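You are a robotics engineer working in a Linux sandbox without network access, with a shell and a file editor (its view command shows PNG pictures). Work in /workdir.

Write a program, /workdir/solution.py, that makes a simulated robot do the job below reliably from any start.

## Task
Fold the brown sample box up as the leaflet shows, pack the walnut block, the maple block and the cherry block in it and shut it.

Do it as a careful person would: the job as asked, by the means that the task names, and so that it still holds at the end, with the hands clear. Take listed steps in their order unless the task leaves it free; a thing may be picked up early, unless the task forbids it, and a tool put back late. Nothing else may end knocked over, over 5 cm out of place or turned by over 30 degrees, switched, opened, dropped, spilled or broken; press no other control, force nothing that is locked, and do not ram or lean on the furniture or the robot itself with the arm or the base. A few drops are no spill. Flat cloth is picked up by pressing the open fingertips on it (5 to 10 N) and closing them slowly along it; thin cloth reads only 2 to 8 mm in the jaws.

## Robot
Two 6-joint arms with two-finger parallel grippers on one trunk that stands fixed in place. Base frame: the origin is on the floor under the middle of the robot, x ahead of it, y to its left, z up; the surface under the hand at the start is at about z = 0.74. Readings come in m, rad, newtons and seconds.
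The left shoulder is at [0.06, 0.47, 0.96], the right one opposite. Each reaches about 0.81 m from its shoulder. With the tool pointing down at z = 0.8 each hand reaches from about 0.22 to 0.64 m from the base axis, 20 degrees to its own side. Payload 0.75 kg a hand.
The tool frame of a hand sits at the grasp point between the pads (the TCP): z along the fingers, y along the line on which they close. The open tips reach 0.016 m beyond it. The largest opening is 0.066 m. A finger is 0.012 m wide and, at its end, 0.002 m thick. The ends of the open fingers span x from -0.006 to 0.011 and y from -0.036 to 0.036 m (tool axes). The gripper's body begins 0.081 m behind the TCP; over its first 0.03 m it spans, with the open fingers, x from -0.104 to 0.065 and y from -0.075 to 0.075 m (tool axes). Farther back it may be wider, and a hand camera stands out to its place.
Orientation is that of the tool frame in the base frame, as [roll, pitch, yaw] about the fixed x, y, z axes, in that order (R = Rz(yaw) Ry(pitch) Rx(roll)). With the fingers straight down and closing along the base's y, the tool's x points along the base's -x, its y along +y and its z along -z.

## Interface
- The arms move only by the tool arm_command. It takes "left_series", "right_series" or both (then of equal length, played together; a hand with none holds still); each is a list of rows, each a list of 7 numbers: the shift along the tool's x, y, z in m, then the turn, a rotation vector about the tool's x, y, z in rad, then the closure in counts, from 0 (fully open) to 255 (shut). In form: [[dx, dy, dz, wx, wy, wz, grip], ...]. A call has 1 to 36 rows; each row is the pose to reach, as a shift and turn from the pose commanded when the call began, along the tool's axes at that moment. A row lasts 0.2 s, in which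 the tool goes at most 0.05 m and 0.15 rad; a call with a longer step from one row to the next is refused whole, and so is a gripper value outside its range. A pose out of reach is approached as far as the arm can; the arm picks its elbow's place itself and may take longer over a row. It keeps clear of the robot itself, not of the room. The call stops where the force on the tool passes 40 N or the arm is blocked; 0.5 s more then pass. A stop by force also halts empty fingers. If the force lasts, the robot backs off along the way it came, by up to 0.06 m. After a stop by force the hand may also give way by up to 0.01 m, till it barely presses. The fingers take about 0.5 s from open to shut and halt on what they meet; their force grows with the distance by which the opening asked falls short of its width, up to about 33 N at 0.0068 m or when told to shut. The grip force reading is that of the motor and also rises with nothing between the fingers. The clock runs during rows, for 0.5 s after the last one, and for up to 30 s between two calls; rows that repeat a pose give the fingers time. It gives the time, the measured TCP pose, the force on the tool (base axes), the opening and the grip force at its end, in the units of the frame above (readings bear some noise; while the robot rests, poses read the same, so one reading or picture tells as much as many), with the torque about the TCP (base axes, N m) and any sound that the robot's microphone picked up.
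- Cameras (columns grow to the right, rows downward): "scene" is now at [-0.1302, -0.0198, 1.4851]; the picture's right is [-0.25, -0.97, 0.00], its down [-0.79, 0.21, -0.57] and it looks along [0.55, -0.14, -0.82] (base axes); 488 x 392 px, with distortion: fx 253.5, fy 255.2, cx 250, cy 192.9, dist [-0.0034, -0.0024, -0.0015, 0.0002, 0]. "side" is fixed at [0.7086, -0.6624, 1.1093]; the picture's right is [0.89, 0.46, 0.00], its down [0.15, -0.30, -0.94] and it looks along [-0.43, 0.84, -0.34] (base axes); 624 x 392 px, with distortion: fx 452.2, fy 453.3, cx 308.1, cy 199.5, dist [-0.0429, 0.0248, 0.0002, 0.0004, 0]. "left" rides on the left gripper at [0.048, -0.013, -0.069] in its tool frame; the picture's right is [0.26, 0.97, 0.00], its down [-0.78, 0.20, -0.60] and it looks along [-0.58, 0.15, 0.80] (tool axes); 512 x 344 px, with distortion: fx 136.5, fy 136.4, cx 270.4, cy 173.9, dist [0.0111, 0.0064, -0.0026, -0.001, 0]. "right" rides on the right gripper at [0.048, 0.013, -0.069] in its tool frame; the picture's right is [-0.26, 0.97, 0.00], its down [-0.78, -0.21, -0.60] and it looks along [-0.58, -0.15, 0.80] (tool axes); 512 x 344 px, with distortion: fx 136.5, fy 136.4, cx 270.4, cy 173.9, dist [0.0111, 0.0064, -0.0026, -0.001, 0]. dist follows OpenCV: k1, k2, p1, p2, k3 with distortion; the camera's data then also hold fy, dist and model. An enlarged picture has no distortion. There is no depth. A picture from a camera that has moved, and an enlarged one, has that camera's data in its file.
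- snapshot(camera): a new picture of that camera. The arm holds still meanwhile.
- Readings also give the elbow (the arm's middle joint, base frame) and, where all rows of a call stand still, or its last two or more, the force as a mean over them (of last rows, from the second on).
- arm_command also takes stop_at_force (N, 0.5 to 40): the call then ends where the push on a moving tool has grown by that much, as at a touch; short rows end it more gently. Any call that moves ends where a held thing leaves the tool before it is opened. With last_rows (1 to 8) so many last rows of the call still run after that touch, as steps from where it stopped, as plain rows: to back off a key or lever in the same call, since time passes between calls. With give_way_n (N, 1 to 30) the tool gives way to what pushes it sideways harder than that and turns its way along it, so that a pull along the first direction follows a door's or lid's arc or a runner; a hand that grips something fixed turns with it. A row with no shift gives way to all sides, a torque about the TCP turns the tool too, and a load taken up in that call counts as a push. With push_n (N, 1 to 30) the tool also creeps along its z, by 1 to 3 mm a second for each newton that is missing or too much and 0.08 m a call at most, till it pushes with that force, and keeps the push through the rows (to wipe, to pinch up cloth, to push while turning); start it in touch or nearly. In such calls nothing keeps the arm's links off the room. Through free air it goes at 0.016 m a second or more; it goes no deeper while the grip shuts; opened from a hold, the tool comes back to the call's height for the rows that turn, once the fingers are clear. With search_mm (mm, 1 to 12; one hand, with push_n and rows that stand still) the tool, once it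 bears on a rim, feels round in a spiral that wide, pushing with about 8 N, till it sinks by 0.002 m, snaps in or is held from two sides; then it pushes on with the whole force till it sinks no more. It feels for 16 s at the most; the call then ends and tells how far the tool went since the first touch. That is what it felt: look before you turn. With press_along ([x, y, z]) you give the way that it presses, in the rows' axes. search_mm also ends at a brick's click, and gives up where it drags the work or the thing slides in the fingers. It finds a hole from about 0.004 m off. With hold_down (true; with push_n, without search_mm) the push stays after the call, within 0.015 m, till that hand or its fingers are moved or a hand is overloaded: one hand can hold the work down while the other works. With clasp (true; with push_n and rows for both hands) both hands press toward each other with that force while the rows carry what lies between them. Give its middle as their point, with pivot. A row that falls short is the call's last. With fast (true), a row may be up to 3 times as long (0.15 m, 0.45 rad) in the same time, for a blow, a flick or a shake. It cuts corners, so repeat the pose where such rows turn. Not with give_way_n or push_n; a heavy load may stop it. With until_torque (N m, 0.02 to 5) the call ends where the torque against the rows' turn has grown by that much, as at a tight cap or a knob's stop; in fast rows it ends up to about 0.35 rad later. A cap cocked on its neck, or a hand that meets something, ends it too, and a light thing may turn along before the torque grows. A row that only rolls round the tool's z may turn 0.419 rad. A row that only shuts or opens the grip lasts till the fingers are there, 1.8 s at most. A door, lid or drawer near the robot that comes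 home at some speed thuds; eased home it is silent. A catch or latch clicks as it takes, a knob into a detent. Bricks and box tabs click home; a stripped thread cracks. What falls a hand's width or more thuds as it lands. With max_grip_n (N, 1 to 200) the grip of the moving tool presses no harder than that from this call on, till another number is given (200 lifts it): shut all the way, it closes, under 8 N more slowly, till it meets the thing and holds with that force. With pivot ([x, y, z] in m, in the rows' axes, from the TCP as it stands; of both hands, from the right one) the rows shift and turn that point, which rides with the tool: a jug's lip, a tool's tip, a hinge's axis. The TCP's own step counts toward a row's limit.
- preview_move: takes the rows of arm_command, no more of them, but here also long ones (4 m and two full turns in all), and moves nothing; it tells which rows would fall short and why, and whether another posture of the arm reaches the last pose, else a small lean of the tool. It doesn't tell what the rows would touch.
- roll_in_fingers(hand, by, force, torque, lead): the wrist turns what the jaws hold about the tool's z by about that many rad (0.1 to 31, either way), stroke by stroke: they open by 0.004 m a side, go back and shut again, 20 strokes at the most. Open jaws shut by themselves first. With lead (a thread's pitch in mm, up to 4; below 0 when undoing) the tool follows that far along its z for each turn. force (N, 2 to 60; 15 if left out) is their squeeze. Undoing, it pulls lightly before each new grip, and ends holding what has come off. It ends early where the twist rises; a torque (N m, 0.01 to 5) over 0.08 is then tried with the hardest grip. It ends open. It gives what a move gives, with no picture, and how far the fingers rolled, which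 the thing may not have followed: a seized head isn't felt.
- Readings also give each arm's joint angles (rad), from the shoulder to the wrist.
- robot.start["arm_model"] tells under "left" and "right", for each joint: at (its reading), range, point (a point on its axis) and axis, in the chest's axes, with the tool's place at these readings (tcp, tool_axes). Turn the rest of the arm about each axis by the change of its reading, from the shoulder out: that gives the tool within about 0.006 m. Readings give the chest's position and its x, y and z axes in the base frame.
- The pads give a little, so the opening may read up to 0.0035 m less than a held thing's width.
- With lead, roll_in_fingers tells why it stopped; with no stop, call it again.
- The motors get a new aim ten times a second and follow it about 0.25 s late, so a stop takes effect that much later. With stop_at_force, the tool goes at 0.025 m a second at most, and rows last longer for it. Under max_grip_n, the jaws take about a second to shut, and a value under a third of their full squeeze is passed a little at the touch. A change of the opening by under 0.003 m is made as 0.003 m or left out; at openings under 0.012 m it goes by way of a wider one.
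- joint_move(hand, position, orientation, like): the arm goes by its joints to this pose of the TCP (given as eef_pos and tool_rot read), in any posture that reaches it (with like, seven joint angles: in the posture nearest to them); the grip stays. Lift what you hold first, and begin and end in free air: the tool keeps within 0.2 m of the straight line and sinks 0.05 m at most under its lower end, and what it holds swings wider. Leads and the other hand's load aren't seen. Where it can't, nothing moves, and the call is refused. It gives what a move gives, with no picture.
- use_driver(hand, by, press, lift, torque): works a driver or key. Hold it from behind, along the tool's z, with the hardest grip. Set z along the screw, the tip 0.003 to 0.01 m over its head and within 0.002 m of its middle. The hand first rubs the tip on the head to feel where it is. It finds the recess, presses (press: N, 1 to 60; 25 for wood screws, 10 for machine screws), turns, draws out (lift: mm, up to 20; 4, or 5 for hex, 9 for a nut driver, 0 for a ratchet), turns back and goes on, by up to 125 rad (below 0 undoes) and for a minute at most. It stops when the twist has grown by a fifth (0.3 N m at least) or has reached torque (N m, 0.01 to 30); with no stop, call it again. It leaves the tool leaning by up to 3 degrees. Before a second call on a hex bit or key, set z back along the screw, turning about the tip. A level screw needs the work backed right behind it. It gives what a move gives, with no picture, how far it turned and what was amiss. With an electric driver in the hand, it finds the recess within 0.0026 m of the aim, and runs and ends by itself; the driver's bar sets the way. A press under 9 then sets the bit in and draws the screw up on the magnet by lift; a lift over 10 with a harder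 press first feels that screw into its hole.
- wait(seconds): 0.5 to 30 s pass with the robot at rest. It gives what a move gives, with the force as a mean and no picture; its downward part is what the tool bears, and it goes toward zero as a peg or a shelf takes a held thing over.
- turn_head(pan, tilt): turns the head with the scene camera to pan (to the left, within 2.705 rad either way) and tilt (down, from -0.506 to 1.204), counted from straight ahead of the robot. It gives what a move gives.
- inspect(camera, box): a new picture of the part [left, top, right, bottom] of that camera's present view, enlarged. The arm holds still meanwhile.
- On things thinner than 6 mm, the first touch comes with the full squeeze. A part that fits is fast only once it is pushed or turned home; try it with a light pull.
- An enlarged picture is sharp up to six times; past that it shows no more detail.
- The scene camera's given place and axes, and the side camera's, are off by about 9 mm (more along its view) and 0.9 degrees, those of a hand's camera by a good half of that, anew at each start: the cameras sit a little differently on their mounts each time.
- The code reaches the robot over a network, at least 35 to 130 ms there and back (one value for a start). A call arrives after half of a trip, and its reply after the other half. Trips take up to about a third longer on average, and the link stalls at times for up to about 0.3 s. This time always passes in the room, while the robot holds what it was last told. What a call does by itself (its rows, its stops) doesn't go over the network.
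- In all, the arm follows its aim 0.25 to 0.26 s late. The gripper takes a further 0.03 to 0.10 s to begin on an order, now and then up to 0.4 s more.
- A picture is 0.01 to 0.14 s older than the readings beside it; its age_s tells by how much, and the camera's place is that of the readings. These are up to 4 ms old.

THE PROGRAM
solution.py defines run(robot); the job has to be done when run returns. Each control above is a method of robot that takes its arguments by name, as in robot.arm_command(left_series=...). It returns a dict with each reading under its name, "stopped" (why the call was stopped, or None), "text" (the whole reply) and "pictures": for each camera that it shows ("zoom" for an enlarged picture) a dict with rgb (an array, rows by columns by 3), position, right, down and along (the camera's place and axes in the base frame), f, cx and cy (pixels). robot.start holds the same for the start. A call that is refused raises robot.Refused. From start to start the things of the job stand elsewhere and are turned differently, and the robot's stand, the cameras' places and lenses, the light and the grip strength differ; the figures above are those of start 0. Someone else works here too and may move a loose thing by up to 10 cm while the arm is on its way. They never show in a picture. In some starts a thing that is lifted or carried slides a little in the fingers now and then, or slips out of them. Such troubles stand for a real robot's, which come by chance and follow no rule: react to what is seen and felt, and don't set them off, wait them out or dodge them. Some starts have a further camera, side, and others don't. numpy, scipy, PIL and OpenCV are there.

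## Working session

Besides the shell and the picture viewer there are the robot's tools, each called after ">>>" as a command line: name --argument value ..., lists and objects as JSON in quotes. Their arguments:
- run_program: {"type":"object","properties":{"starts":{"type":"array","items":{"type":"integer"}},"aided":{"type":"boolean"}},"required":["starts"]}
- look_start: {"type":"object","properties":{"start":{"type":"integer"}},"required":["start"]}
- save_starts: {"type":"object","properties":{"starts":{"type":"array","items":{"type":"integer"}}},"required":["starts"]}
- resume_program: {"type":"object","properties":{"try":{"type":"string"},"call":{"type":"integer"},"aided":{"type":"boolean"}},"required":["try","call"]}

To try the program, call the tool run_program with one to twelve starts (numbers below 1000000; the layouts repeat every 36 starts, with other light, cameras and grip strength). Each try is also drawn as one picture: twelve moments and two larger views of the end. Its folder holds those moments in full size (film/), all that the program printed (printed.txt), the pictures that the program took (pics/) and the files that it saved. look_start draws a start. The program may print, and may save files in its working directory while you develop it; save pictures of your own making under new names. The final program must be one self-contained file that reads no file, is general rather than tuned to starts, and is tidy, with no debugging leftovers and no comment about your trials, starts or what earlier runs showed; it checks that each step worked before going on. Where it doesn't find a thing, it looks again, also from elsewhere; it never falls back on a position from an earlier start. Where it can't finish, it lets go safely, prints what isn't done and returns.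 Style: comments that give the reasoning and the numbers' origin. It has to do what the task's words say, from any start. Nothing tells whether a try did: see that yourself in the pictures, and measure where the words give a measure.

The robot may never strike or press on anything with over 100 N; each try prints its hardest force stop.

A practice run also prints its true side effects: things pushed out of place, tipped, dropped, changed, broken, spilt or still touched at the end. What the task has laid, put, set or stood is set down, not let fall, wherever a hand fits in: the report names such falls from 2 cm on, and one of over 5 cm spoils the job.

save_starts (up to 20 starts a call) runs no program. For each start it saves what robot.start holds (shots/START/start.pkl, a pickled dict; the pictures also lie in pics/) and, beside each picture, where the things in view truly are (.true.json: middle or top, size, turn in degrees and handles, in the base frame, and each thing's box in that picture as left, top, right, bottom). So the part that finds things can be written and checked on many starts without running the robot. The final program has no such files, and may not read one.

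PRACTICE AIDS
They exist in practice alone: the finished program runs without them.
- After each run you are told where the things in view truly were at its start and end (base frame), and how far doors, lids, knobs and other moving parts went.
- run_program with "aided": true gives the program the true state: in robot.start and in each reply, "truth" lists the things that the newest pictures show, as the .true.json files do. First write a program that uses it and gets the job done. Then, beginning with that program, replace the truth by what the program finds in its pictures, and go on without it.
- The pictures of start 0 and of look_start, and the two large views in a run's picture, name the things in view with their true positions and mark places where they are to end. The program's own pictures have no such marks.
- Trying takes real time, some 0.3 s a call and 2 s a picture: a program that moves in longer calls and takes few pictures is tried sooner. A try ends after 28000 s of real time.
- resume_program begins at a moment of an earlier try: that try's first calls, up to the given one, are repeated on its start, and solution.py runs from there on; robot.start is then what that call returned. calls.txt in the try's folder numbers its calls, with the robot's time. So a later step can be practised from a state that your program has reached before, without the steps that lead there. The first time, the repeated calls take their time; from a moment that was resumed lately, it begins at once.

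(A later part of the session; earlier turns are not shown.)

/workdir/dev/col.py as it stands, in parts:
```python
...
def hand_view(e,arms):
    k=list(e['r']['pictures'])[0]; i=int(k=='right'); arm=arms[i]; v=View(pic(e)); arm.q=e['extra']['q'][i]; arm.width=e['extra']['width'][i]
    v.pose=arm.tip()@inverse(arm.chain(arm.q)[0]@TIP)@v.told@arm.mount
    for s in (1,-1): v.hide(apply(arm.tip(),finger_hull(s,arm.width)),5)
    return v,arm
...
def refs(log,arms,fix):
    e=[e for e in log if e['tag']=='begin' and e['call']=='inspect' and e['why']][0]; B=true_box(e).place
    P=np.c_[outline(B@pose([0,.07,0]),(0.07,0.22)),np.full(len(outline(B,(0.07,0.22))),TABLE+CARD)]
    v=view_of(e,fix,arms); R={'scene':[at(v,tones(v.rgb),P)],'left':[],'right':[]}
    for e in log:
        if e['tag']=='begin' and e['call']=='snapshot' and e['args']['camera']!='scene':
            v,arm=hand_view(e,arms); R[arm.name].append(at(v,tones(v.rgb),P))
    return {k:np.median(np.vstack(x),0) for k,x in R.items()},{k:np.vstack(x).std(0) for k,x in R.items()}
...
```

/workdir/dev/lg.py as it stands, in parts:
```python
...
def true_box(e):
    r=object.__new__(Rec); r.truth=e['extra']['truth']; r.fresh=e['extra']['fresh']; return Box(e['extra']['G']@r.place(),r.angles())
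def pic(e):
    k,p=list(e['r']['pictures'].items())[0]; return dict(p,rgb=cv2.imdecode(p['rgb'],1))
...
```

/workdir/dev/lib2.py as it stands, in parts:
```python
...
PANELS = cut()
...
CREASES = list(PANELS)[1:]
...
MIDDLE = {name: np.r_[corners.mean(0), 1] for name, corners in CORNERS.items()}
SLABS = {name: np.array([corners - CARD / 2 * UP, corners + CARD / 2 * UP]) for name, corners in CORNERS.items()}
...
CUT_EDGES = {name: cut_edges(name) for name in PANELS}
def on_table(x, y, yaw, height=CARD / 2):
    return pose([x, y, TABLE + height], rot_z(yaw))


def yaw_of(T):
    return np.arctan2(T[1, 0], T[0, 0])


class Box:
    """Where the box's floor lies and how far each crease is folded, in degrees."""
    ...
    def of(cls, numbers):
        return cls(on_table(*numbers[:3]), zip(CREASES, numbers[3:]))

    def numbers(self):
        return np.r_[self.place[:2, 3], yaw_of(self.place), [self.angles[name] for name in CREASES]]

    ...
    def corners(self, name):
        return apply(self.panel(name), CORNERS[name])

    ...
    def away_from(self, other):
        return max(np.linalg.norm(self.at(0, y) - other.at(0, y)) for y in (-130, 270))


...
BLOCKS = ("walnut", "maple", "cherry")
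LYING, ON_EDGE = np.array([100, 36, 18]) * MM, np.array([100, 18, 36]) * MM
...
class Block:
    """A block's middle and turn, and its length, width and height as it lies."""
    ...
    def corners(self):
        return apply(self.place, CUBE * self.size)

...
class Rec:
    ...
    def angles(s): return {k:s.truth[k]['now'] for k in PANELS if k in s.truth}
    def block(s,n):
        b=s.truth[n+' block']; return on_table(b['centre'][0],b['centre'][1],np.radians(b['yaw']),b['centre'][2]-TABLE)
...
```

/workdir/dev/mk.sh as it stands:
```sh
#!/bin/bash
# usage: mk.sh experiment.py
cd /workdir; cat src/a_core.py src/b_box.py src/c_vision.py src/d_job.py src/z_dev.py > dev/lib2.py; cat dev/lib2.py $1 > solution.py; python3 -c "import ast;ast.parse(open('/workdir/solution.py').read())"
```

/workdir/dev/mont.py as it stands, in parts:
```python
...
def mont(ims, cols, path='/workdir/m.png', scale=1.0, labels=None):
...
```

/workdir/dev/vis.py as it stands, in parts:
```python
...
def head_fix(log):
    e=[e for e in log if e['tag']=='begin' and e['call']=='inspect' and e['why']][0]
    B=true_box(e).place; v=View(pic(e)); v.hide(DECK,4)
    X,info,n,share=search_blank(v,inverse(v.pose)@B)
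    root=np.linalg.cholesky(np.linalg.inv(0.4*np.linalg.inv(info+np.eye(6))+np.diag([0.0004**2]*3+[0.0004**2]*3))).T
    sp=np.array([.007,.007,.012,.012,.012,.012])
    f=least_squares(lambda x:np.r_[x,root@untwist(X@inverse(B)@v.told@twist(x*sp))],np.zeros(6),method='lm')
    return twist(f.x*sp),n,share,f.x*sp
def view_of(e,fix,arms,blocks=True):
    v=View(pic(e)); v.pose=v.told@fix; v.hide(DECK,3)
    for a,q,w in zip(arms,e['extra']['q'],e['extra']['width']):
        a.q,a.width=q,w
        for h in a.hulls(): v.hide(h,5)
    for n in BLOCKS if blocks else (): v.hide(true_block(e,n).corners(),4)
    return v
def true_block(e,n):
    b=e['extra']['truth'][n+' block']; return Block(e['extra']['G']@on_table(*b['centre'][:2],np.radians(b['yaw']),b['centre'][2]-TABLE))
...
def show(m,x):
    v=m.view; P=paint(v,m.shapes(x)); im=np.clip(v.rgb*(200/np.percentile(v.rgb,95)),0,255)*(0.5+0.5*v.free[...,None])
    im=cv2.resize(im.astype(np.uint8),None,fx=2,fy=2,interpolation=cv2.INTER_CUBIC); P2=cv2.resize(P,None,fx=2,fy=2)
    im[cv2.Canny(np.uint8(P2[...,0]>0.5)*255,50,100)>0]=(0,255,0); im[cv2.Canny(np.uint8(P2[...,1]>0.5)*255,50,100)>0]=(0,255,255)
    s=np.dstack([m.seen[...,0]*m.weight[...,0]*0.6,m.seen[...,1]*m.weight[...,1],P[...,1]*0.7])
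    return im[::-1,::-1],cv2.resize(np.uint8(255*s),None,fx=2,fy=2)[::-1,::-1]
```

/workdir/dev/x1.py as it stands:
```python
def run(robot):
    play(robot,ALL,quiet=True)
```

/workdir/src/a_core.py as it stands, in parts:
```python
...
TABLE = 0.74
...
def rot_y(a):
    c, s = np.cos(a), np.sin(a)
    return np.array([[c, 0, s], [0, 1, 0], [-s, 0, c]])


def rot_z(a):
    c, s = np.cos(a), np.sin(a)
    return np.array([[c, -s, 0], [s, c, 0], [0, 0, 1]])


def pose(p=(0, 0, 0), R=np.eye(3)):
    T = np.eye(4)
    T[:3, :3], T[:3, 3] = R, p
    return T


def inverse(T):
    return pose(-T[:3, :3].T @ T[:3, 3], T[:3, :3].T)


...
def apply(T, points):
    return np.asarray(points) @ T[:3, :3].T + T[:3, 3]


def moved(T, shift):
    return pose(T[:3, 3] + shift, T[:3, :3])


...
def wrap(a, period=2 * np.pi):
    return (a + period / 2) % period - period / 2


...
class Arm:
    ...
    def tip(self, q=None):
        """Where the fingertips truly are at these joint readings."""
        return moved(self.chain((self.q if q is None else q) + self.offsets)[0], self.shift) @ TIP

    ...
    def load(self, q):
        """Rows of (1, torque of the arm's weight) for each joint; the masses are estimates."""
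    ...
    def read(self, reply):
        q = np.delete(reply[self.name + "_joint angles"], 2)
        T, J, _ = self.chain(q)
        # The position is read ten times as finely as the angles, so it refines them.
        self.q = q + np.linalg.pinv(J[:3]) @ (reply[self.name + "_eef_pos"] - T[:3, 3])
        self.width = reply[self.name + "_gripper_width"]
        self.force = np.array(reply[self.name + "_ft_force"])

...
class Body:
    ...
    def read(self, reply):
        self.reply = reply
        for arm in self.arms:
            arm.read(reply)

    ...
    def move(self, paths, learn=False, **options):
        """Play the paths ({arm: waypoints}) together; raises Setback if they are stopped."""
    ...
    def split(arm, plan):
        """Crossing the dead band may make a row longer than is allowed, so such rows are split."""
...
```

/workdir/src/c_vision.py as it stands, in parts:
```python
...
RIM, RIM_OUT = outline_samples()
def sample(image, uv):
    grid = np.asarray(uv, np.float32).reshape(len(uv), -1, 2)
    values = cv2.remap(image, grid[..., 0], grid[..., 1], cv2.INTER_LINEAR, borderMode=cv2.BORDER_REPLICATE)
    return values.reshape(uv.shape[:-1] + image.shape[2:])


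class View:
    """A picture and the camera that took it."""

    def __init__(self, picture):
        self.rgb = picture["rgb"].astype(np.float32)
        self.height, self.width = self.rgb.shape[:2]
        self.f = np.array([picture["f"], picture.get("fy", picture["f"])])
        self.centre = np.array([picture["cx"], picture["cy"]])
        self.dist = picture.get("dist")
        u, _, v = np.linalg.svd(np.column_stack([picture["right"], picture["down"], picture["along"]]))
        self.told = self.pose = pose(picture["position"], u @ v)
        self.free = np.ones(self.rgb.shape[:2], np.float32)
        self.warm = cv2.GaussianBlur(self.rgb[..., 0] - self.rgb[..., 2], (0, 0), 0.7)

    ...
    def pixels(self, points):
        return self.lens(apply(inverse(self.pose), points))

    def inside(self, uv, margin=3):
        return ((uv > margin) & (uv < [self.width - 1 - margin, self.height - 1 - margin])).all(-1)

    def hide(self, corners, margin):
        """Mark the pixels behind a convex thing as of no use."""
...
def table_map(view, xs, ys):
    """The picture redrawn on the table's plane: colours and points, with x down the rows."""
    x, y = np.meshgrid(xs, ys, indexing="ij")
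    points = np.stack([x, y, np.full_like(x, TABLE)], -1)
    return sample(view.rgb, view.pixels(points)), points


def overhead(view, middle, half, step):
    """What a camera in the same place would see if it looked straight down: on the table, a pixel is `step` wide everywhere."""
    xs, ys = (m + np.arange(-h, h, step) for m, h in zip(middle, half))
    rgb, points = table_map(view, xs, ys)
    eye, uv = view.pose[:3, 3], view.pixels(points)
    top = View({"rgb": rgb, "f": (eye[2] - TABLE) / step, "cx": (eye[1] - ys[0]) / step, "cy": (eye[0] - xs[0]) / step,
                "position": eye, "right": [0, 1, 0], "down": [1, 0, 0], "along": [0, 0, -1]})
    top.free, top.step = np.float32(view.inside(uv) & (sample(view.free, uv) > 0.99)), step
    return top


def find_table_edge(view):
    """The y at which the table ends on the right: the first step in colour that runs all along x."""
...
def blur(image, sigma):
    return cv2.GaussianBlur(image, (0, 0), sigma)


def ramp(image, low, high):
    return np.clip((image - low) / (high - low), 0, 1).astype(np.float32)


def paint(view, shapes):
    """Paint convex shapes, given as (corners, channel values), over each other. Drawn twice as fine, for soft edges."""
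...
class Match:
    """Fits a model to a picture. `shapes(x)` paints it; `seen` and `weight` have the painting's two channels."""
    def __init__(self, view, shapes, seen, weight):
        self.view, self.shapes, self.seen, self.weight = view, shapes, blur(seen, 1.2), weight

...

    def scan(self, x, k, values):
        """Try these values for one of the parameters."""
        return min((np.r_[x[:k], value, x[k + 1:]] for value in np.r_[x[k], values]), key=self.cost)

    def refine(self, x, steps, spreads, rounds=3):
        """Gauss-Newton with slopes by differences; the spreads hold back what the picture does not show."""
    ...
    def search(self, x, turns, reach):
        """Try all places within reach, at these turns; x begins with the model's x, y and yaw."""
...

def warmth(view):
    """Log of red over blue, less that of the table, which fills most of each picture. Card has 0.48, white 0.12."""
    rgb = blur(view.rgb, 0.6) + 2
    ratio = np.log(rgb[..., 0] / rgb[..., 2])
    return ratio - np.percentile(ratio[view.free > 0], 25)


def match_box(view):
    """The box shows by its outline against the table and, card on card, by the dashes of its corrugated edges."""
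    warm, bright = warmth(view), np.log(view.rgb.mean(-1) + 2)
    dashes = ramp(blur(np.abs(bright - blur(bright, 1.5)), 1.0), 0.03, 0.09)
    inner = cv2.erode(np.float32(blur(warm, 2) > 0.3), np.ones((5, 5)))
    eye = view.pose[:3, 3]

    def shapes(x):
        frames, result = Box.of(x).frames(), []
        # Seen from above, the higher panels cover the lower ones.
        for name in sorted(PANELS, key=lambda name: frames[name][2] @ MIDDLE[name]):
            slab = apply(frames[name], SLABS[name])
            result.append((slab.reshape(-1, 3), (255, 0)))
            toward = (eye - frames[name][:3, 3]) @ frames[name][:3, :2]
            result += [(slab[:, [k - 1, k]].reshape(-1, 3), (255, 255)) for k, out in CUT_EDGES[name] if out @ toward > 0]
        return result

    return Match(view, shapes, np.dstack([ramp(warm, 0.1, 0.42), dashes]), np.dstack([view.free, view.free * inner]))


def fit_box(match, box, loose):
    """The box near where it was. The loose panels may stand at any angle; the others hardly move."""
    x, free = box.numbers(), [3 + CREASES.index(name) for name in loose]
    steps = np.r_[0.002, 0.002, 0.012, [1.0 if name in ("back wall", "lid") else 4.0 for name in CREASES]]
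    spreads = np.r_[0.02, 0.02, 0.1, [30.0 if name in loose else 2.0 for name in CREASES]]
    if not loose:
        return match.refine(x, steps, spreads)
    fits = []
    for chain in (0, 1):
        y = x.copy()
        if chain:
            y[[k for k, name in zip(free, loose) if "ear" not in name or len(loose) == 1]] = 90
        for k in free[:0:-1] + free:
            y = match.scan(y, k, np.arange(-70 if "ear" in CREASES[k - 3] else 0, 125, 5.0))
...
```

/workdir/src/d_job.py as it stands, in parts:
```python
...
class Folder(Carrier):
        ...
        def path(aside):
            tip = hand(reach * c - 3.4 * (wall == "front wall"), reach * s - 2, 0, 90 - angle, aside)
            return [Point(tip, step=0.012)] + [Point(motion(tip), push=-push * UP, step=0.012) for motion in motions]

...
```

View /workdir/m.png

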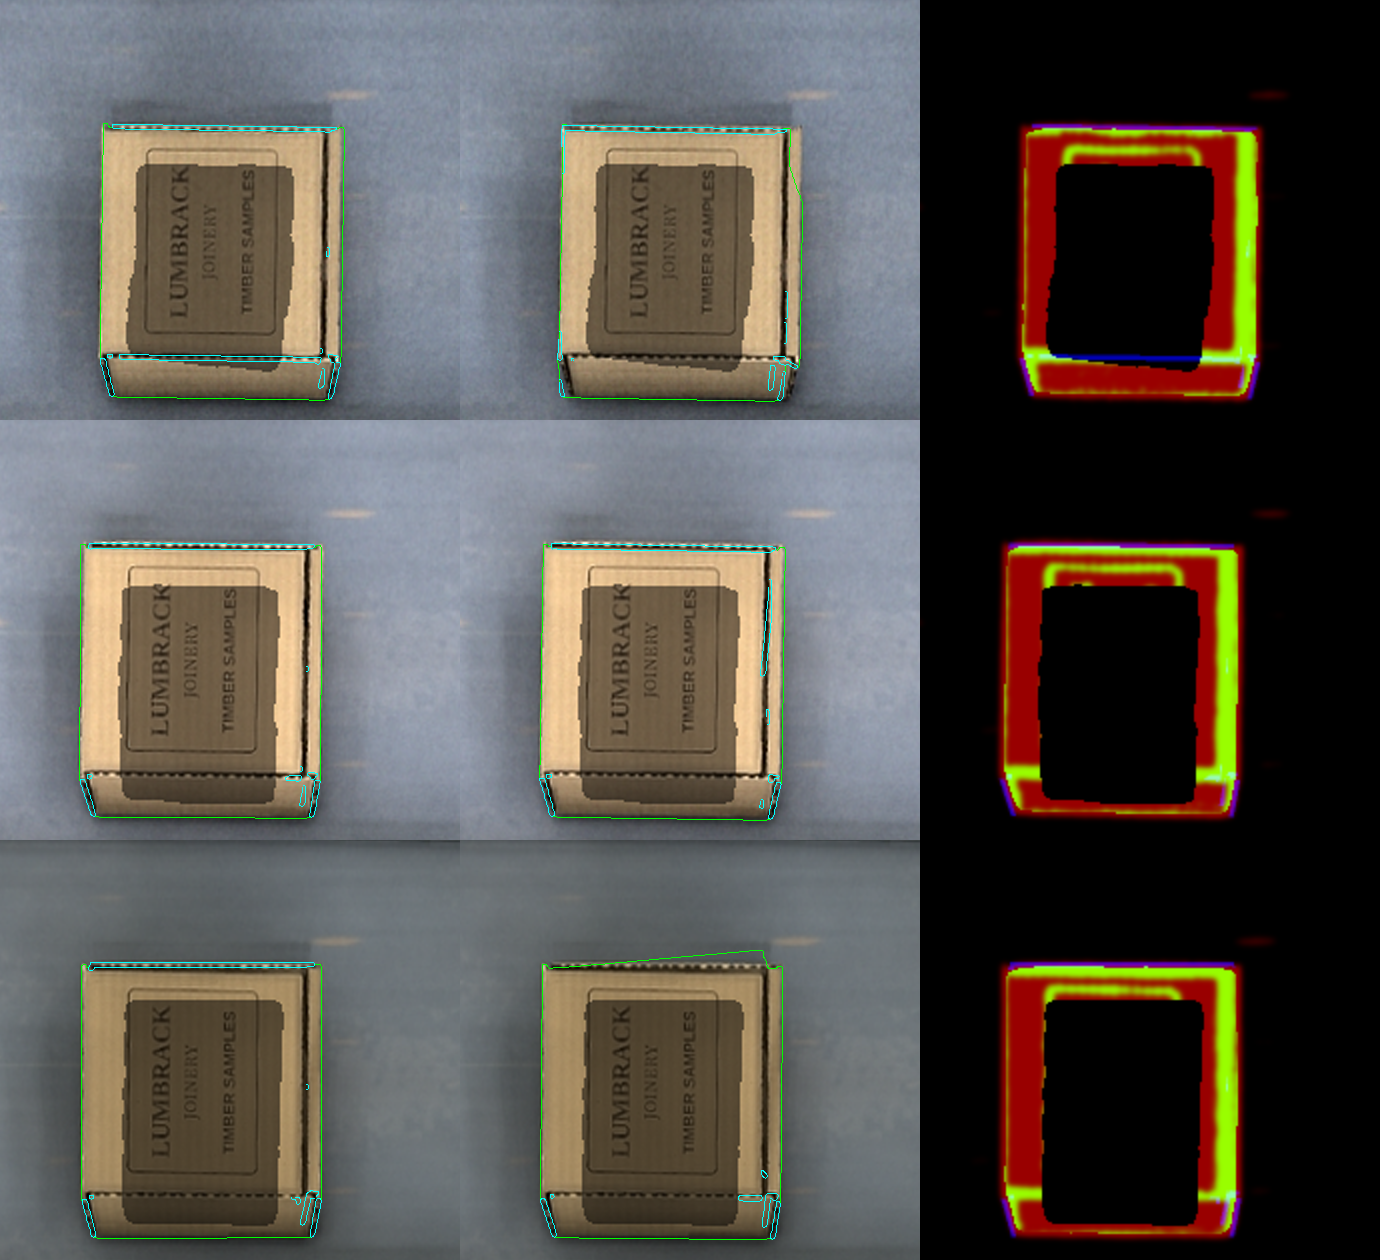

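```bash
cd /workdir && cp -r src /tmp/src_044 && python3 - <<'E'
p='src/c_vision.py'; s=open(p).read()
a=s.index('def warmth(view):')
s=s[:a]+'''def warmth(view):
    """Log of red over blue, less that of the table, which fills most of each picture. Card has 0.48, white 0.12."""
    rgb = blur(view.rgb, 0.6) + 2
    ratio = np.log(rgb[..., 0] / rgb[..., 2])
    return ratio - np.percentile(ratio[view.free > 0], 25)


def match_box(view, edges=True):
    """The box shows by its outline against the table and, card on card, by the dashes of its corrugated edges."""
    warm, bright = warmth(view), np.log(view.rgb.mean(-1) + 2)
    dashes = ramp(blur(np.abs(bright - blur(bright, 1.5)), 1.0), 0.03, 0.09)
    inner = cv2.erode(np.float32(blur(warm, 2) > 0.3), np.ones((5, 5))) * edges
    eye = view.pose[:3, 3]

    def shapes(x):
        frames, result = Box.of(x).frames(), []
        # Seen from above, the higher panels cover the lower ones.
        for name in sorted(PANELS, key=lambda name: frames[name][2] @ MIDDLE[name]):
            slab = apply(frames[name], SLABS[name])
            result.append((slab.reshape(-1, 3), (255, 0)))
            toward = (eye - frames[name][:3, 3]) @ frames[name][:3, :2]
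            result += [(slab[:, [k - 1, k]].reshape(-1, 3), (255, 255)) for k, out in CUT_EDGES[name] if out @ toward > 0]
        return result

    return Match(view, shapes, np.dstack([ramp(warm, 0.1, 0.42), dashes]), np.dstack([view.free, view.free * inner]))


def fit_folds(match, x, loose):
    """Refine the box's numbers. The loose panels may stand at any angle; the others hardly move."""
    steps = np.r_[0.002, 0.002, 0.012, [1.0 if name in ("back wall", "lid") else 4.0 for name in CREASES]]
    spreads = np.r_[0.02, 0.02, 0.1, [30.0 if name in loose else 1.0 for name in CREASES]]
    free, starts = [3 + CREASES.index(name) for name in loose], [x]
    if loose:
        # Panels that hang on each other are hard to find one by one, so they are also tried from their final angles.
        starts.append(x.copy())
        starts[1][[k for k, name in zip(free, loose) if k == free[0] or "ear" not in name]] = 90
    for n, y in enumerate(starts):
        for k in free[:0:-1] + free:
            y = match.scan(y, k, np.arange(-70 if "ear" in CREASES[k - 3] else 0, 125, 5.0))
        starts[n] = match.refine(y, steps, spreads)
    return min(starts, key=match.cost)


def fit_box(match, box, loose=(), turns=np.arange(-36, 37, 3), reach=0.12):
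    """The box within `reach` and these turns (degrees) of where it was, or None if it is not there."""
    x = fit_folds(match, box.numbers(), loose)
    found = match.search(x, np.radians(turns), reach)
    if Box.of(found).away_from(Box.of(x)) > 0.008:
        x = min(x, fit_folds(match, np.r_[found[:3], box.numbers()[3:]], loose), key=match.cost)
    return Box.of(x) if match.shows(x, 0.85) else None


# Mean tones in the head's and the hands' pictures, less those of the card. Shade changes only the third.
TONES = {"walnut": (0.1, -0.06, -0.7), "maple": (-0.055, -0.065, 0.25), "cherry": (0.48, -0.075, -0.4),
         "label": (-0.13, -0.21, 0.35), "table": (-0.2, -0.32, -0.12), "card": (0, 0, -0.15)}


def tones(view):
    """Logs of red over green, of green over blue, and of the brightness."""
    logs = np.log(blur(view.rgb, 0.8) + 3)
    return np.dstack([-np.diff(logs), logs.mean(-1)])


def card_tone(view, blank):
    points = view.pixels(apply(blank, RIM - 0.01 * RIM_OUT))[:, None]
    return np.median(sample(tones(view), points)[view.inside(points) & (sample(view.free, points) > 0.99)], 0)


def woods(view):
    """How likely each pixel is to show each of the blocks."""
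    tone = tones(view) - view.card
    odds = np.dstack([np.exp(-0.5 * (((tone - mean) / (0.035, 0.035, 0.3)) ** 2).sum(-1)) for mean in TONES.values()])
    odds = np.float32(odds / (odds.sum(-1, keepdims=True) + 1e-3)) * view.free[..., None]
    # A label belongs to the wood around it.
    near = blur(odds[..., :3], 10)
    return odds[..., :3] + odds[..., 3:4] * near / (near.sum(-1, keepdims=True) + 0.02)


def match_block(view, name, place):
    """`place(x)` gives the block for the parameters x. Other blocks may hide it, so their pixels do not count."""
    likely = woods(view)
    own = likely[..., BLOCKS.index(name)]
    weight = view.free * (1 - likely.sum(-1) + own)
    return Match(view, lambda x: [(place(x).corners(), (255, 0))], np.dstack([own, 0 * own]), np.dstack([weight, 0 * own]))


def spot_block(view, name):
    """A first guess from a view of the whole table: the place that shows most of the block's colour."""
    likely = blur(woods(view)[..., BLOCKS.index(name)], 0.015 / view.step)
    row, column = np.unravel_index(likely.argmax(), likely.shape)
    ray = view.pose[:3, :3] @ np.r_[((column, row) - view.centre) / view.f, 1]
    x, y, _ = view.pose[:3, 3] + ray * (TABLE + LYING[2] - view.pose[2, 3]) / ray[2]
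    return Block(on_table(x, y, 0, LYING[2] / 2))


def fit_block(view, name, guess):
    """A block that lies within 6 cm of the guess, or None if there is none."""
    x, y, z = guess.place[:3, 3]
    eye = view.pose[:3, 3]
    view = overhead(view, eye + (guess.place[:3, 3] - eye) * (eye[2] - TABLE) / (eye[2] - z), (0.12, 0.12), 0.001)

    def place(numbers):
        return Block(on_table(*numbers, z - TABLE), guess.size)

    match = match_block(view, name, place)
    found = match.search(np.array([x, y, yaw_of(guess.place)]), np.radians(np.arange(-90, 90, 7.5)), 0.06)
    found = match.refine(found, np.array([0.002, 0.002, 0.04]), np.array([0.05, 0.05, 1]))
    return place(found) if match.shows(found, 0.55) else None


def fit_held(view, name, block):
    """A block in the fingers, which may have slid and tilted between them, or None if it does not show."""
    def place(x):
        return Block(block.place @ pose([x[0], 0, x[1]], rot_y(x[2])), block.size)

    match, x = match_block(view, name, place), np.zeros(3)
    for k, reach in ((0, 0.045), (2, 0.6), (1, 0.015), (0, 0.045)):
        x = match.scan(x, k, np.linspace(-reach, reach, 19))
    x = match.refine(x, np.array([0.002, 0.002, 0.04]), np.array([0.02, 0.005, 0.1]))
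    return place(x) if match.shows(x, 0.55) else None
'''
s=s.replace('''    def scan(self, x, k, values):''','''    def shows(self, x, share):
        """Whether a fifth of the model is in view, and this share of that looks as it should."""
        painted = paint(self.view, self.shapes(x))[..., 0]
        visible = painted * self.weight[..., 0]
        return visible.sum() > 0.2 * painted.sum() and (visible * self.seen[..., 0]).sum() > share * visible.sum()

    def scan(self, x, k, values):''')
s=s.replace('''    def __init__(self, picture):
        self.rgb = picture["rgb"].astype(np.float32)''','''    def __init__(self, picture, card=None):
        self.rgb, self.card = picture["rgb"].astype(np.float32), card''')
s=s.replace('''"along": [0, 0, -1]})''','''"along": [0, 0, -1]}, view.card)''')
open(p,'w').write(s)
E
dev/mk.sh dev/x1.py
cat > dev/ev_block.py <<'E'
import sys,os
os.environ['OMP_NUM_THREADS']='1'; os.environ['OPENBLAS_NUM_THREADS']='1'
sys.path.insert(0,'/workdir/dev')
from vis import *
import col, lib2
cv2.setNumThreads(1)
from multiprocessing import Pool
def leaflet_mask(log,fix):
    v=View(pic([e for e in log if e['call']=='snapshot'][0])); v.pose=v.told@fix
    colours, points = table_map(v, np.arange(0.5, 0.8, 0.003), np.arange(-0.5, 0.7, 0.003))
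    white = colours.min(-1)
    _, labels, stats, _ = cv2.connectedComponentsWithStats(np.uint8(white > 0.72 * np.percentile(white, 95)))
    sheet = points[labels == 1 + stats[1:, cv2.CC_STAT_AREA].argmax()]
    return sheet[ConvexHull(sheet[:,:2]).vertices],find_table_edge(v)
def err(b,t):
    if b is None: return np.full(3,np.nan)
    D=inverse(t.place)@b.place; return np.r_[D[:2,3]*1e3,np.degrees(wrap(yaw_of(D),np.pi))]
def one(run):
    log,marks,arms=load(run); fix=head_fix(log)[0]; ref=col.refs(log,arms,fix)[0]; sheet,edge=leaflet_mask(log,fix); R=[]; last=None
    for e in log:
        if not e['why'] or not e['r'].get('pictures'): continue
        if e['why'][0]=='look': last=e
        if e['why'][0]=='blocks' and 'b' in sys.argv[2]:
            v=view_of(e,fix,arms,False); v.card=ref['scene']; v.hide(sheet,2); box=true_box(e)
            top=overhead(v,(0.47,(edge+0.55)/2),(0.27,(0.55-edge)/2),0.003)
            for n in BLOCKS:
                t=true_block(e,n); g=spot_block(top,n); w=v; kind='wide'
                if np.linalg.norm(t.place[:2,3]-box.place[:2,3])<0.07 and e['tag']=='pack':
                    w=view_of(last,fix,arms,False); w.card=v.card; w.hide(box.corners('near side'),2); kind='box'
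                g.place[2,3]=t.place[2,3]
                R.append((run,e['n'],kind,n,err(fit_block(w,n,g),t),np.linalg.norm(g.place[:2,3]-t.place[:2,3])*1e3))
        if e['why'][0]=='hover' and 'h' in sys.argv[2]:
            v,arm=col.hand_view(e,arms); v.card=ref[arm.name]; n=e['why'][1]; t=true_block(e,n)
            R.append((run,e['n'],'hover'+('pull' if arm.width<0.01 else ''),n,err(fit_block(v,n,Block(moved(t.place,[0.005,0.005,0]))),t),0))
        if e['why'][0]=='held' and 'g' in sys.argv[2]:
            v,arm=col.hand_view(e,arms); v.card=ref[arm.name]; n=e['why'][1]; t=true_block(e,n)
            if arm.width<0.02: continue
            yaw=yaw_of(arm.tip()); P=arm.tip()[:3,3]; y=arm.tip()[:3,1]
            g=Block(pose(P+[0,0,0.002],rot_z(np.arctan2(y[1],y[0])+np.pi/2))); b=fit_held(v,n,g)
            if b is None: d=np.full(3,np.nan)
            else: D=(b.place-t.place)[:3,3]; d=np.r_[D@g.place[:3,0]*1e3,D[2]*1e3,np.degrees(np.arccos(b.place[2,2]))-e['extra']['truth'][n+' block'].get('tilt',0)]
            R.append((run,e['n'],'held',n,d,0))
    return R
if __name__=='__main__':
    runs=[os.path.basename(r) for r in sorted(glob.glob('/workdir/runs/'+sys.argv[1]+'*'))]
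    with Pool(2) as p: R=sum(p.map(one,runs,1),[])
    import collections; G=collections.defaultdict(list)
    for r in R: G[r[2:4]].append(r)
    for k,rs in sorted(G.items()):
        d=np.array([r[4] for r in rs]); print(k,len(rs),'none',np.isnan(d[:,0]).sum(),'mean',np.nanmean(d,0).round(1),'sd',np.nanstd(d,0).round(1),'max',np.nanmax(np.abs(d),0).round(1),'spot max %.0f'%max(r[5] for r in rs))
    bad=[r for r in R if not (np.abs(r[4])<[7,7,7]).all()]
    for r in bad[:25]: print(r[:4],r[4].round(1),round(r[5]))
E
time python3 dev/ev_block.py '04[34]' b
```

```text
('box', 'cherry') 10 none 0 mean [-0.4  1.8  2.9] sd [0.8 5.1 3.3] max [ 1.3 11.4  8.4] spot max 32
('box', 'maple') 20 none 0 mean [ 0.1  0.2 -0.4] sd [0.9 1.1 0.6] max [1.7 2.1 2.6] spot max 20
('box', 'walnut') 31 none 0 mean [ 0.  -1.  -0.1] sd [0.9 3.9 1.3] max [ 1.9 10.5  4.8] spot max 33
('wide', 'cherry') 117 none 66 mean [ 0.4 -0.2 -2.9] sd [2.3 1.3 2.7] max [5.3 2.1 6.3] spot max 38
('wide', 'maple') 107 none 1 mean [ 0.5  0.4 -0.1] sd [2.3 1.8 1.3] max [5.4 6.2 5.5] spot max 58
('wide', 'walnut') 96 none 0 mean [ 0.7 -0.4 -0.6] sd [3.1 1.7 1.8] max [6.5 4.2 7. ] spot max 36
('043_start0', 43, 'wide', 'cherry') [nan nan nan] 29
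('043_start0', 55, 'wide', 'cherry') [nan nan nan] 33
('043_start0', 67, 'wide', 'cherry') [nan nan nan] 33
('043_start0', 74, 'wide', 'cherry') [nan nan nan] 33
('043_start0', 81, 'wide', 'cherry') [nan nan nan] 33
('043_start0', 93, 'wide', 'cherry') [nan nan nan] 33
('043_start0', 105, 'wide', 'cherry') [nan nan nan] 33
('043_start0', 431, 'wide', 'cherry') [nan nan nan] 33
('043_start0', 446, 'wide', 'cherry') [nan nan nan] 33
('043_start0', 461, 'wide', 'cherry') [nan nan nan] 33
('043_start1', 43, 'wide', 'cherry') [nan nan nan] 38
('043_start1', 53, 'wide', 'cherry') [nan nan nan] 38
('043_start1', 65, 'wide', 'cherry') [nan nan nan] 33
('043_start1', 77, 'wide', 'cherry') [nan nan nan] 33
('043_start1', 89, 'wide', 'cherry') [nan nan nan] 33
('043_start1', 101, 'wide', 'cherry') [nan nan nan] 33
('043_start4', 43, 'wide', 'cherry') [nan nan nan] 37
('043_start4', 67, 'wide', 'walnut') [-1.4  2.5 -7. ] 26
('043_start4', 480, 'box', 'cherry') [-0.2 11.4  0.7] 30
('043_start6', 55, 'wide', 'cherry') [nan nan nan] 33
('043_start6', 67, 'wide', 'cherry') [nan nan nan] 33
('043_start6', 79, 'wide', 'cherry') [nan nan nan] 33
('043_start7', 43, 'wide', 'cherry') [nan nan nan] 36
('043_start7', 57, 'wide', 'cherry') [nan nan nan] 35
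('043_start7', 69, 'wide', 'cherry') [nan nan nan] 33
real	0m26.012s
user	0m40.642s
sys	0m1.389s
```

```bash
cd /workdir && cat > dev/sh_block.py <<'E'
import sys; sys.path.insert(0,'/workdir/dev')
from ev_block import *
ims=[]
for a in sys.argv[1:]:
    run,n,name=a.split(','); log,marks,arms=load(run); fix=head_fix(log)[0]; ref=col.refs(log,arms,fix)[0]
    e=[e for e in log if e['n']==int(n)][0]; t=true_block(e,name)
    if e['call']=='inspect': v=view_of(e,fix,arms,False); v.card=ref['scene']
    else: v,arm=col.hand_view(e,arms); v.card=ref[arm.name]
    eye=v.pose[:3,3]; top=overhead(v,eye+(t.place[:3,3]-eye)*(eye[2]-TABLE)/(eye[2]-t.place[2,3]),(0.12,0.12),0.001) if not (e['why'][0]=='held') else v
    W=woods(top); ims+=[np.uint8(np.clip(top.rgb*200/np.percentile(top.rgb,99),0,255)),np.uint8(255*np.clip(W[...,[2,1,0]],0,1))]
mont(ims,4,scale=1.3 if ims[0].shape[1]<300 else 0.7)
E
python3 dev/sh_block.py 043_start0,43,cherry 043_start4,67,walnut 043_start4,479,cherry 044_start7,13,maple 2>&1 | tail -3; python3 dev/sh_block.py 043_start0,43,cherry 043_start4,67,walnut 043_start4,479,cherry 043_start7,43,maple
```

```text
    b=e['extra']['truth'][n+' block']; return Block(e['extra']['G']@on_table(*b['centre'][:2],np.radians(b['yaw']),b['centre'][2]-TABLE))
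      ~~~~~~~~~~^^^^^^^^^
TypeError: 'NoneType' object is not subscriptable
```

View /workdir/m.png

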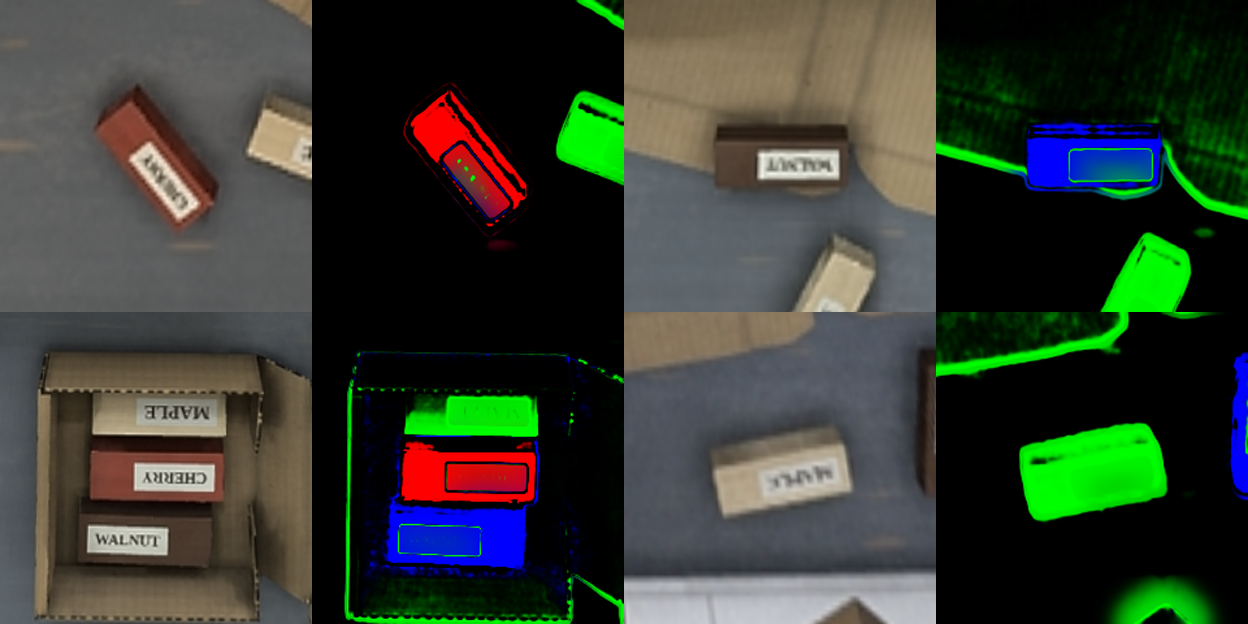

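```bash
cd /workdir && python3 - <<'E'
p='src/c_vision.py'; s=open(p).read()
a=s.index('# Mean tones in'); b=s.index('def tones(view)')
s=s[:a]+'''# Mean tones in the head's and the hands' pictures, less those of the card, and the spread of the first.
TONES = {"walnut": (0.1, -0.06, -0.7, 0.04), "maple": (-0.055, -0.065, 0.25, 0.035), "cherry": (0.48, -0.075, -0.4, 0.09),
         "label": (-0.13, -0.21, 0.35, 0.035), "table": (-0.2, -0.32, -0.12, 0.035), "card": (0, 0, -0.15, 0.035)}


'''+s[b:]
a=s.index('def woods(view)'); b=s.index('def spot_block')
s=s[:a]+'''def wood(view, name):
    """How likely each pixel is to show this block."""
    tone = tones(view) - view.card
    odds = np.dstack([np.exp(-0.5 * (((tone - mean) / (spread, 0.04, 0.3)) ** 2).sum(-1)) for *mean, spread in TONES.values()])
    odds = np.float32(odds / (odds.sum(-1, keepdims=True) + 1e-3)) * view.free[..., None]
    # A label belongs to the wood around it.
    near, k = blur(odds[..., :3], 10), BLOCKS.index(name)
    likely = odds[..., k] + odds[..., 3] * near[..., k] / (near.sum(-1) + 0.02)
    # Where two colours meet, they mix into thin lines of a third.
    disc = cv2.getStructuringElement(cv2.MORPH_ELLIPSE, (7, 7))
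    return cv2.morphologyEx(cv2.morphologyEx(likely, cv2.MORPH_CLOSE, disc), cv2.MORPH_OPEN, disc)


def match_block(view, name, place):
    """`place(x)` gives the block for the parameters x. Its sides count half, as a neighbour may hide them."""
    def shapes(x):
        corners = place(x).corners()
        return [(corners, (128, 0)), (corners[1::2], (255, 0))]

    likely = wood(view, name)
    return Match(view, shapes, np.dstack([likely, 0 * likely]), np.dstack([view.free, 0 * likely]))


'''+s[b:]
s=s.replace("blur(woods(view)[..., BLOCKS.index(name)], 0.015 / view.step)","blur(wood(view, name), 0.02 / view.step)")
open(p,'w').write(s)
p='dev/sh_block.py'; s=open(p).read()
s=s.replace("W=woods(top)","W=np.dstack([wood(top,n) for n in BLOCKS])"); open(p,'w').write(s)
p='dev/ev_block.py'; s=open(p).read()
s=s.replace("(0.55-edge)/2),0.003)","(0.55-edge)/2),0.002)"); open(p,'w').write(s)
E
dev/mk.sh dev/x1.py; time python3 dev/ev_block.py '04[34]' bhg
```

```text
('box', 'cherry') 10 none 0 mean [-0.2 -0.   0.3] sd [0.6 0.3 0.3] max [1.1 0.7 0.9] spot max 23
('box', 'maple') 20 none 0 mean [ 0.2  0.1 -0.1] sd [0.8 1.  0.5] max [1.8 1.7 0.9] spot max 12
('box', 'walnut') 31 none 0 mean [-0.1 -0.3  0.1] sd [1.1 3.2 1.3] max [3.2 8.3 4.5] spot max 30
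('held', 'cherry') 60 none 0 mean [-0.4 -0.7  1.2] sd [1.4 1.8 2.2] max [ 3.3  5.5 10.6] spot max 0
('held', 'maple') 79 none 0 mean [0.  0.1 1.2] sd [1.9 1.6 2. ] max [ 6.8  5.8 10.4] spot max 0
('held', 'walnut') 82 none 0 mean [-0.3 -0.8  0.9] sd [1.6 1.6 1.5] max [4.1 5.2 7.7] spot max 0
('hover', 'cherry') 27 none 0 mean [ 0.2 -0.9  0. ] sd [1.6 1.1 0.3] max [3.5 3.  0.7] spot max 0
('hover', 'maple') 37 none 0 mean [ 0.8  0.4 -0.1] sd [1.7 1.7 0.3] max [4.1 4.2 0.7] spot max 0
('hover', 'walnut') 36 none 0 mean [ 0.2  0.1 -0.1] sd [1.9 1.4 0.4] max [6.1 4.3 0.9] spot max 0
('hoverpull', 'maple') 2 none 0 mean [5.4 4.3 0.1] sd [5.8 0.5 1.2] max [11.2  4.9  1.3] spot max 0
('hoverpull', 'walnut') 2 none 0 mean [-0.2 -0.3  0.3] sd [0.  0.1 0.1] max [0.2 0.4 0.3] spot max 0
('wide', 'cherry') 117 none 0 mean [ 1.7 -1.1  0.2] sd [2.9 2.4 1.1] max [10.6  6.5  9. ] spot max 27
('wide', 'maple') 107 none 2 mean [0.5 0.6 0.5] sd [1.8 1.4 1.2] max [4.8 4.3 3.1] spot max 59
('wide', 'walnut') 96 none 0 mean [ 0.8 -0.1 -0.8] sd [1.9 2.4 2.9] max [ 5.2  6.4 10.8] spot max 26
('043_start1', 43, 'wide', 'walnut') [ 2.1  5.8 -9.5] 16
('043_start1', 53, 'wide', 'walnut') [ 2.   5.8 -9.5] 16
('043_start1', 53, 'wide', 'cherry') [10.6 -2.   2.6] 27
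('043_start1', 65, 'wide', 'walnut') [ 2.2  5.7 -9.6] 16
('043_start1', 77, 'wide', 'walnut') [ 2.1  5.8 -9.5] 16
('043_start1', 89, 'wide', 'walnut') [ 1.5  6.  -8.6] 16
('043_start6', 67, 'wide', 'maple') [nan nan nan] 49
('043_start7', 48, 'held', 'cherry') [-0.7  3.1  7.5] 0
('043_start7', 62, 'held', 'cherry') [0.3 2.5 7.7] 0
('043_start9', 43, 'wide', 'walnut') [  1.5   6.1 -10.8] 16
('043_start9', 55, 'wide', 'walnut') [  1.8   6.  -10.7] 15
('044_start2', 508, 'held', 'maple') [-0.5 -5.8  8.5] 0
('044_start3', 43, 'wide', 'cherry') [ 2.4 -6.5  9. ] 17
('044_start3', 60, 'held', 'walnut') [-3.9  3.8  7.7] 0
('044_start3', 470, 'box', 'walnut') [-3.2 -8.3 -4.5] 24
('044_start6', 67, 'wide', 'maple') [nan nan nan] 49
('044_start7', 48, 'held', 'cherry') [ 0.5  4.1 10.6] 0
('044_start7', 50, 'held', 'cherry') [1.4 1.8 7.6] 0
('044_start7', 476, 'held', 'maple') [ 0.2 -2.6 10.4] 0
('044_start8', 126, 'held', 'maple') [6.8 3.6 9.3] 0
('044_start8', 133, 'hoverpull', 'maple') [11.2  4.9 -1. ] 0
real	1m14.821s
user	2m4.265s
sys	0m2.364s
```

```bash
cd /workdir && python3 dev/sh_block.py 043_start1,43,walnut 043_start6,67,maple 043_start1,53,cherry 044_start8,133,maple 044_start3,469,walnut 044_start3,43,cherry && cp m.png m2.png && python3 dev/sh_block.py 044_start7,48,cherry 044_start7,476,maple 044_start2,508,maple 044_start3,60,walnut
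```

```text
(no output)
```

View /workdir/m2.png

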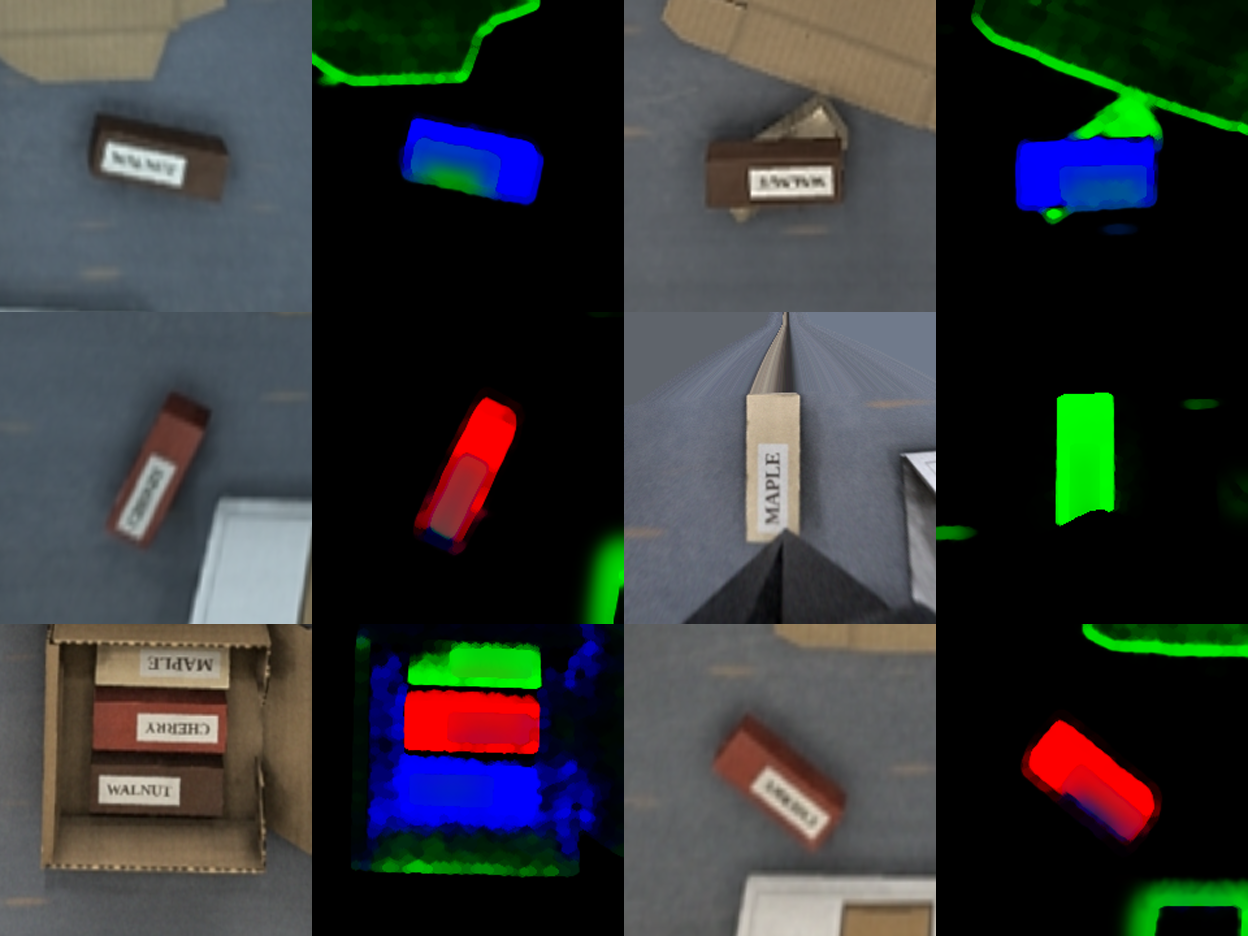

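View /workdir/m.png

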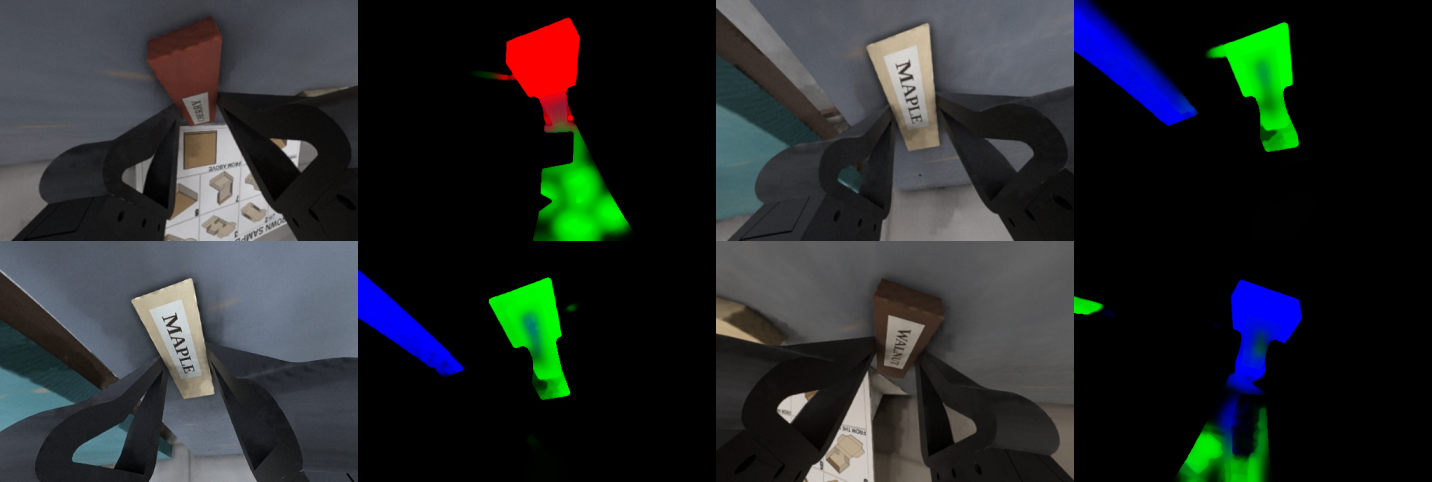

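```bash
cd /workdir && sed -n '/== clear_table/,/== far_side/p' runs/044_start6/out.txt | cut -c1-150; python3 - <<'E'
import sys; sys.path.insert(0,'dev')
from vis import *
log,marks,arms=load('044_start6')
es=[e for e in log if 54<=e['n']<=68 and e['r'].get('pictures') and e['why']]
for e in es: print(e['n'],e['why'],[(n[0],e['extra']['truth'][n+' block']['centre'],e['extra']['truth'][n+' block']['yaw']) for n in BLOCKS[:2]])
mont([pic(e)['rgb'] for e in es],3,scale=0.8,labels=[e['n'] for e in es])
E
```

```text
== clear_table
    blocks 43 [('w', 0.522, 0.192, 0.749, 70), ('m', 0.52, 0.056, 0.749, -168), ('c', 0.574, -0.134, 0.749, -18)]
      held c r w35.0 [ 4. -1.  7.] 0
      held c r w35.0 [-2. -0.  7.] 1
    blocks 55 [('w', 0.522, 0.192, 0.749, 70), ('m', 0.52, 0.056, 0.749, -168), ('c', 0.397, -0.348, 0.749, 178)]
      held w l w35.0 [-0.  3. -1.] 0
      held w l w35.6 [1. 1. 3.] 19
    blocks 67 [('w', 0.459, -0.065, 0.767, -89), ('m', 0.461, -0.06, 0.749, 124), ('c', 0.397, -0.348, 0.749, 178)]
      held w r w35.0 [0. 1. 6.] 0
      held w r w35.0 [ 4. -0.  6.] 1
    blocks 79 [('w', 0.401, -0.43, 0.749, -180), ('m', 0.461, -0.06, 0.749, 124), ('c', 0.397, -0.348, 0.749, 178)]
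      held m r w35.2 [ 1. -1.  5.] 0
      held m r w35.2 [-0.  1.  6.] 0
    blocks 91 [('w', 0.401, -0.43, 0.749, -180), ('m', 0.529, -0.341, 0.749, -2), ('c', 0.397, -0.348, 0.749, 178)]
MARK clear_table 91 t 153
== far_side
55 ('blocks',) [('w', [0.526, 0.192, 0.749], 70.0), ('m', [0.524, 0.056, 0.749], -168.0)]
57 ('hover', 'walnut', 'left') [('w', [0.526, 0.192, 0.749], 70.0), ('m', [0.524, 0.056, 0.749], -168.0)]
60 ('held', 'walnut', 'left') [('w', [0.526, 0.192, 0.749], 70.0), ('m', [0.524, 0.056, 0.749], -168.0)]
62 ('held', 'walnut', 'left') [('w', [0.463, -0.06, 0.782], -91.0), ('m', [0.464, -0.06, 0.749], 124.0)]
67 ('blocks',) [('w', [0.462, -0.065, 0.767], -89.0), ('m', [0.464, -0.06, 0.749], 124.0)]
```

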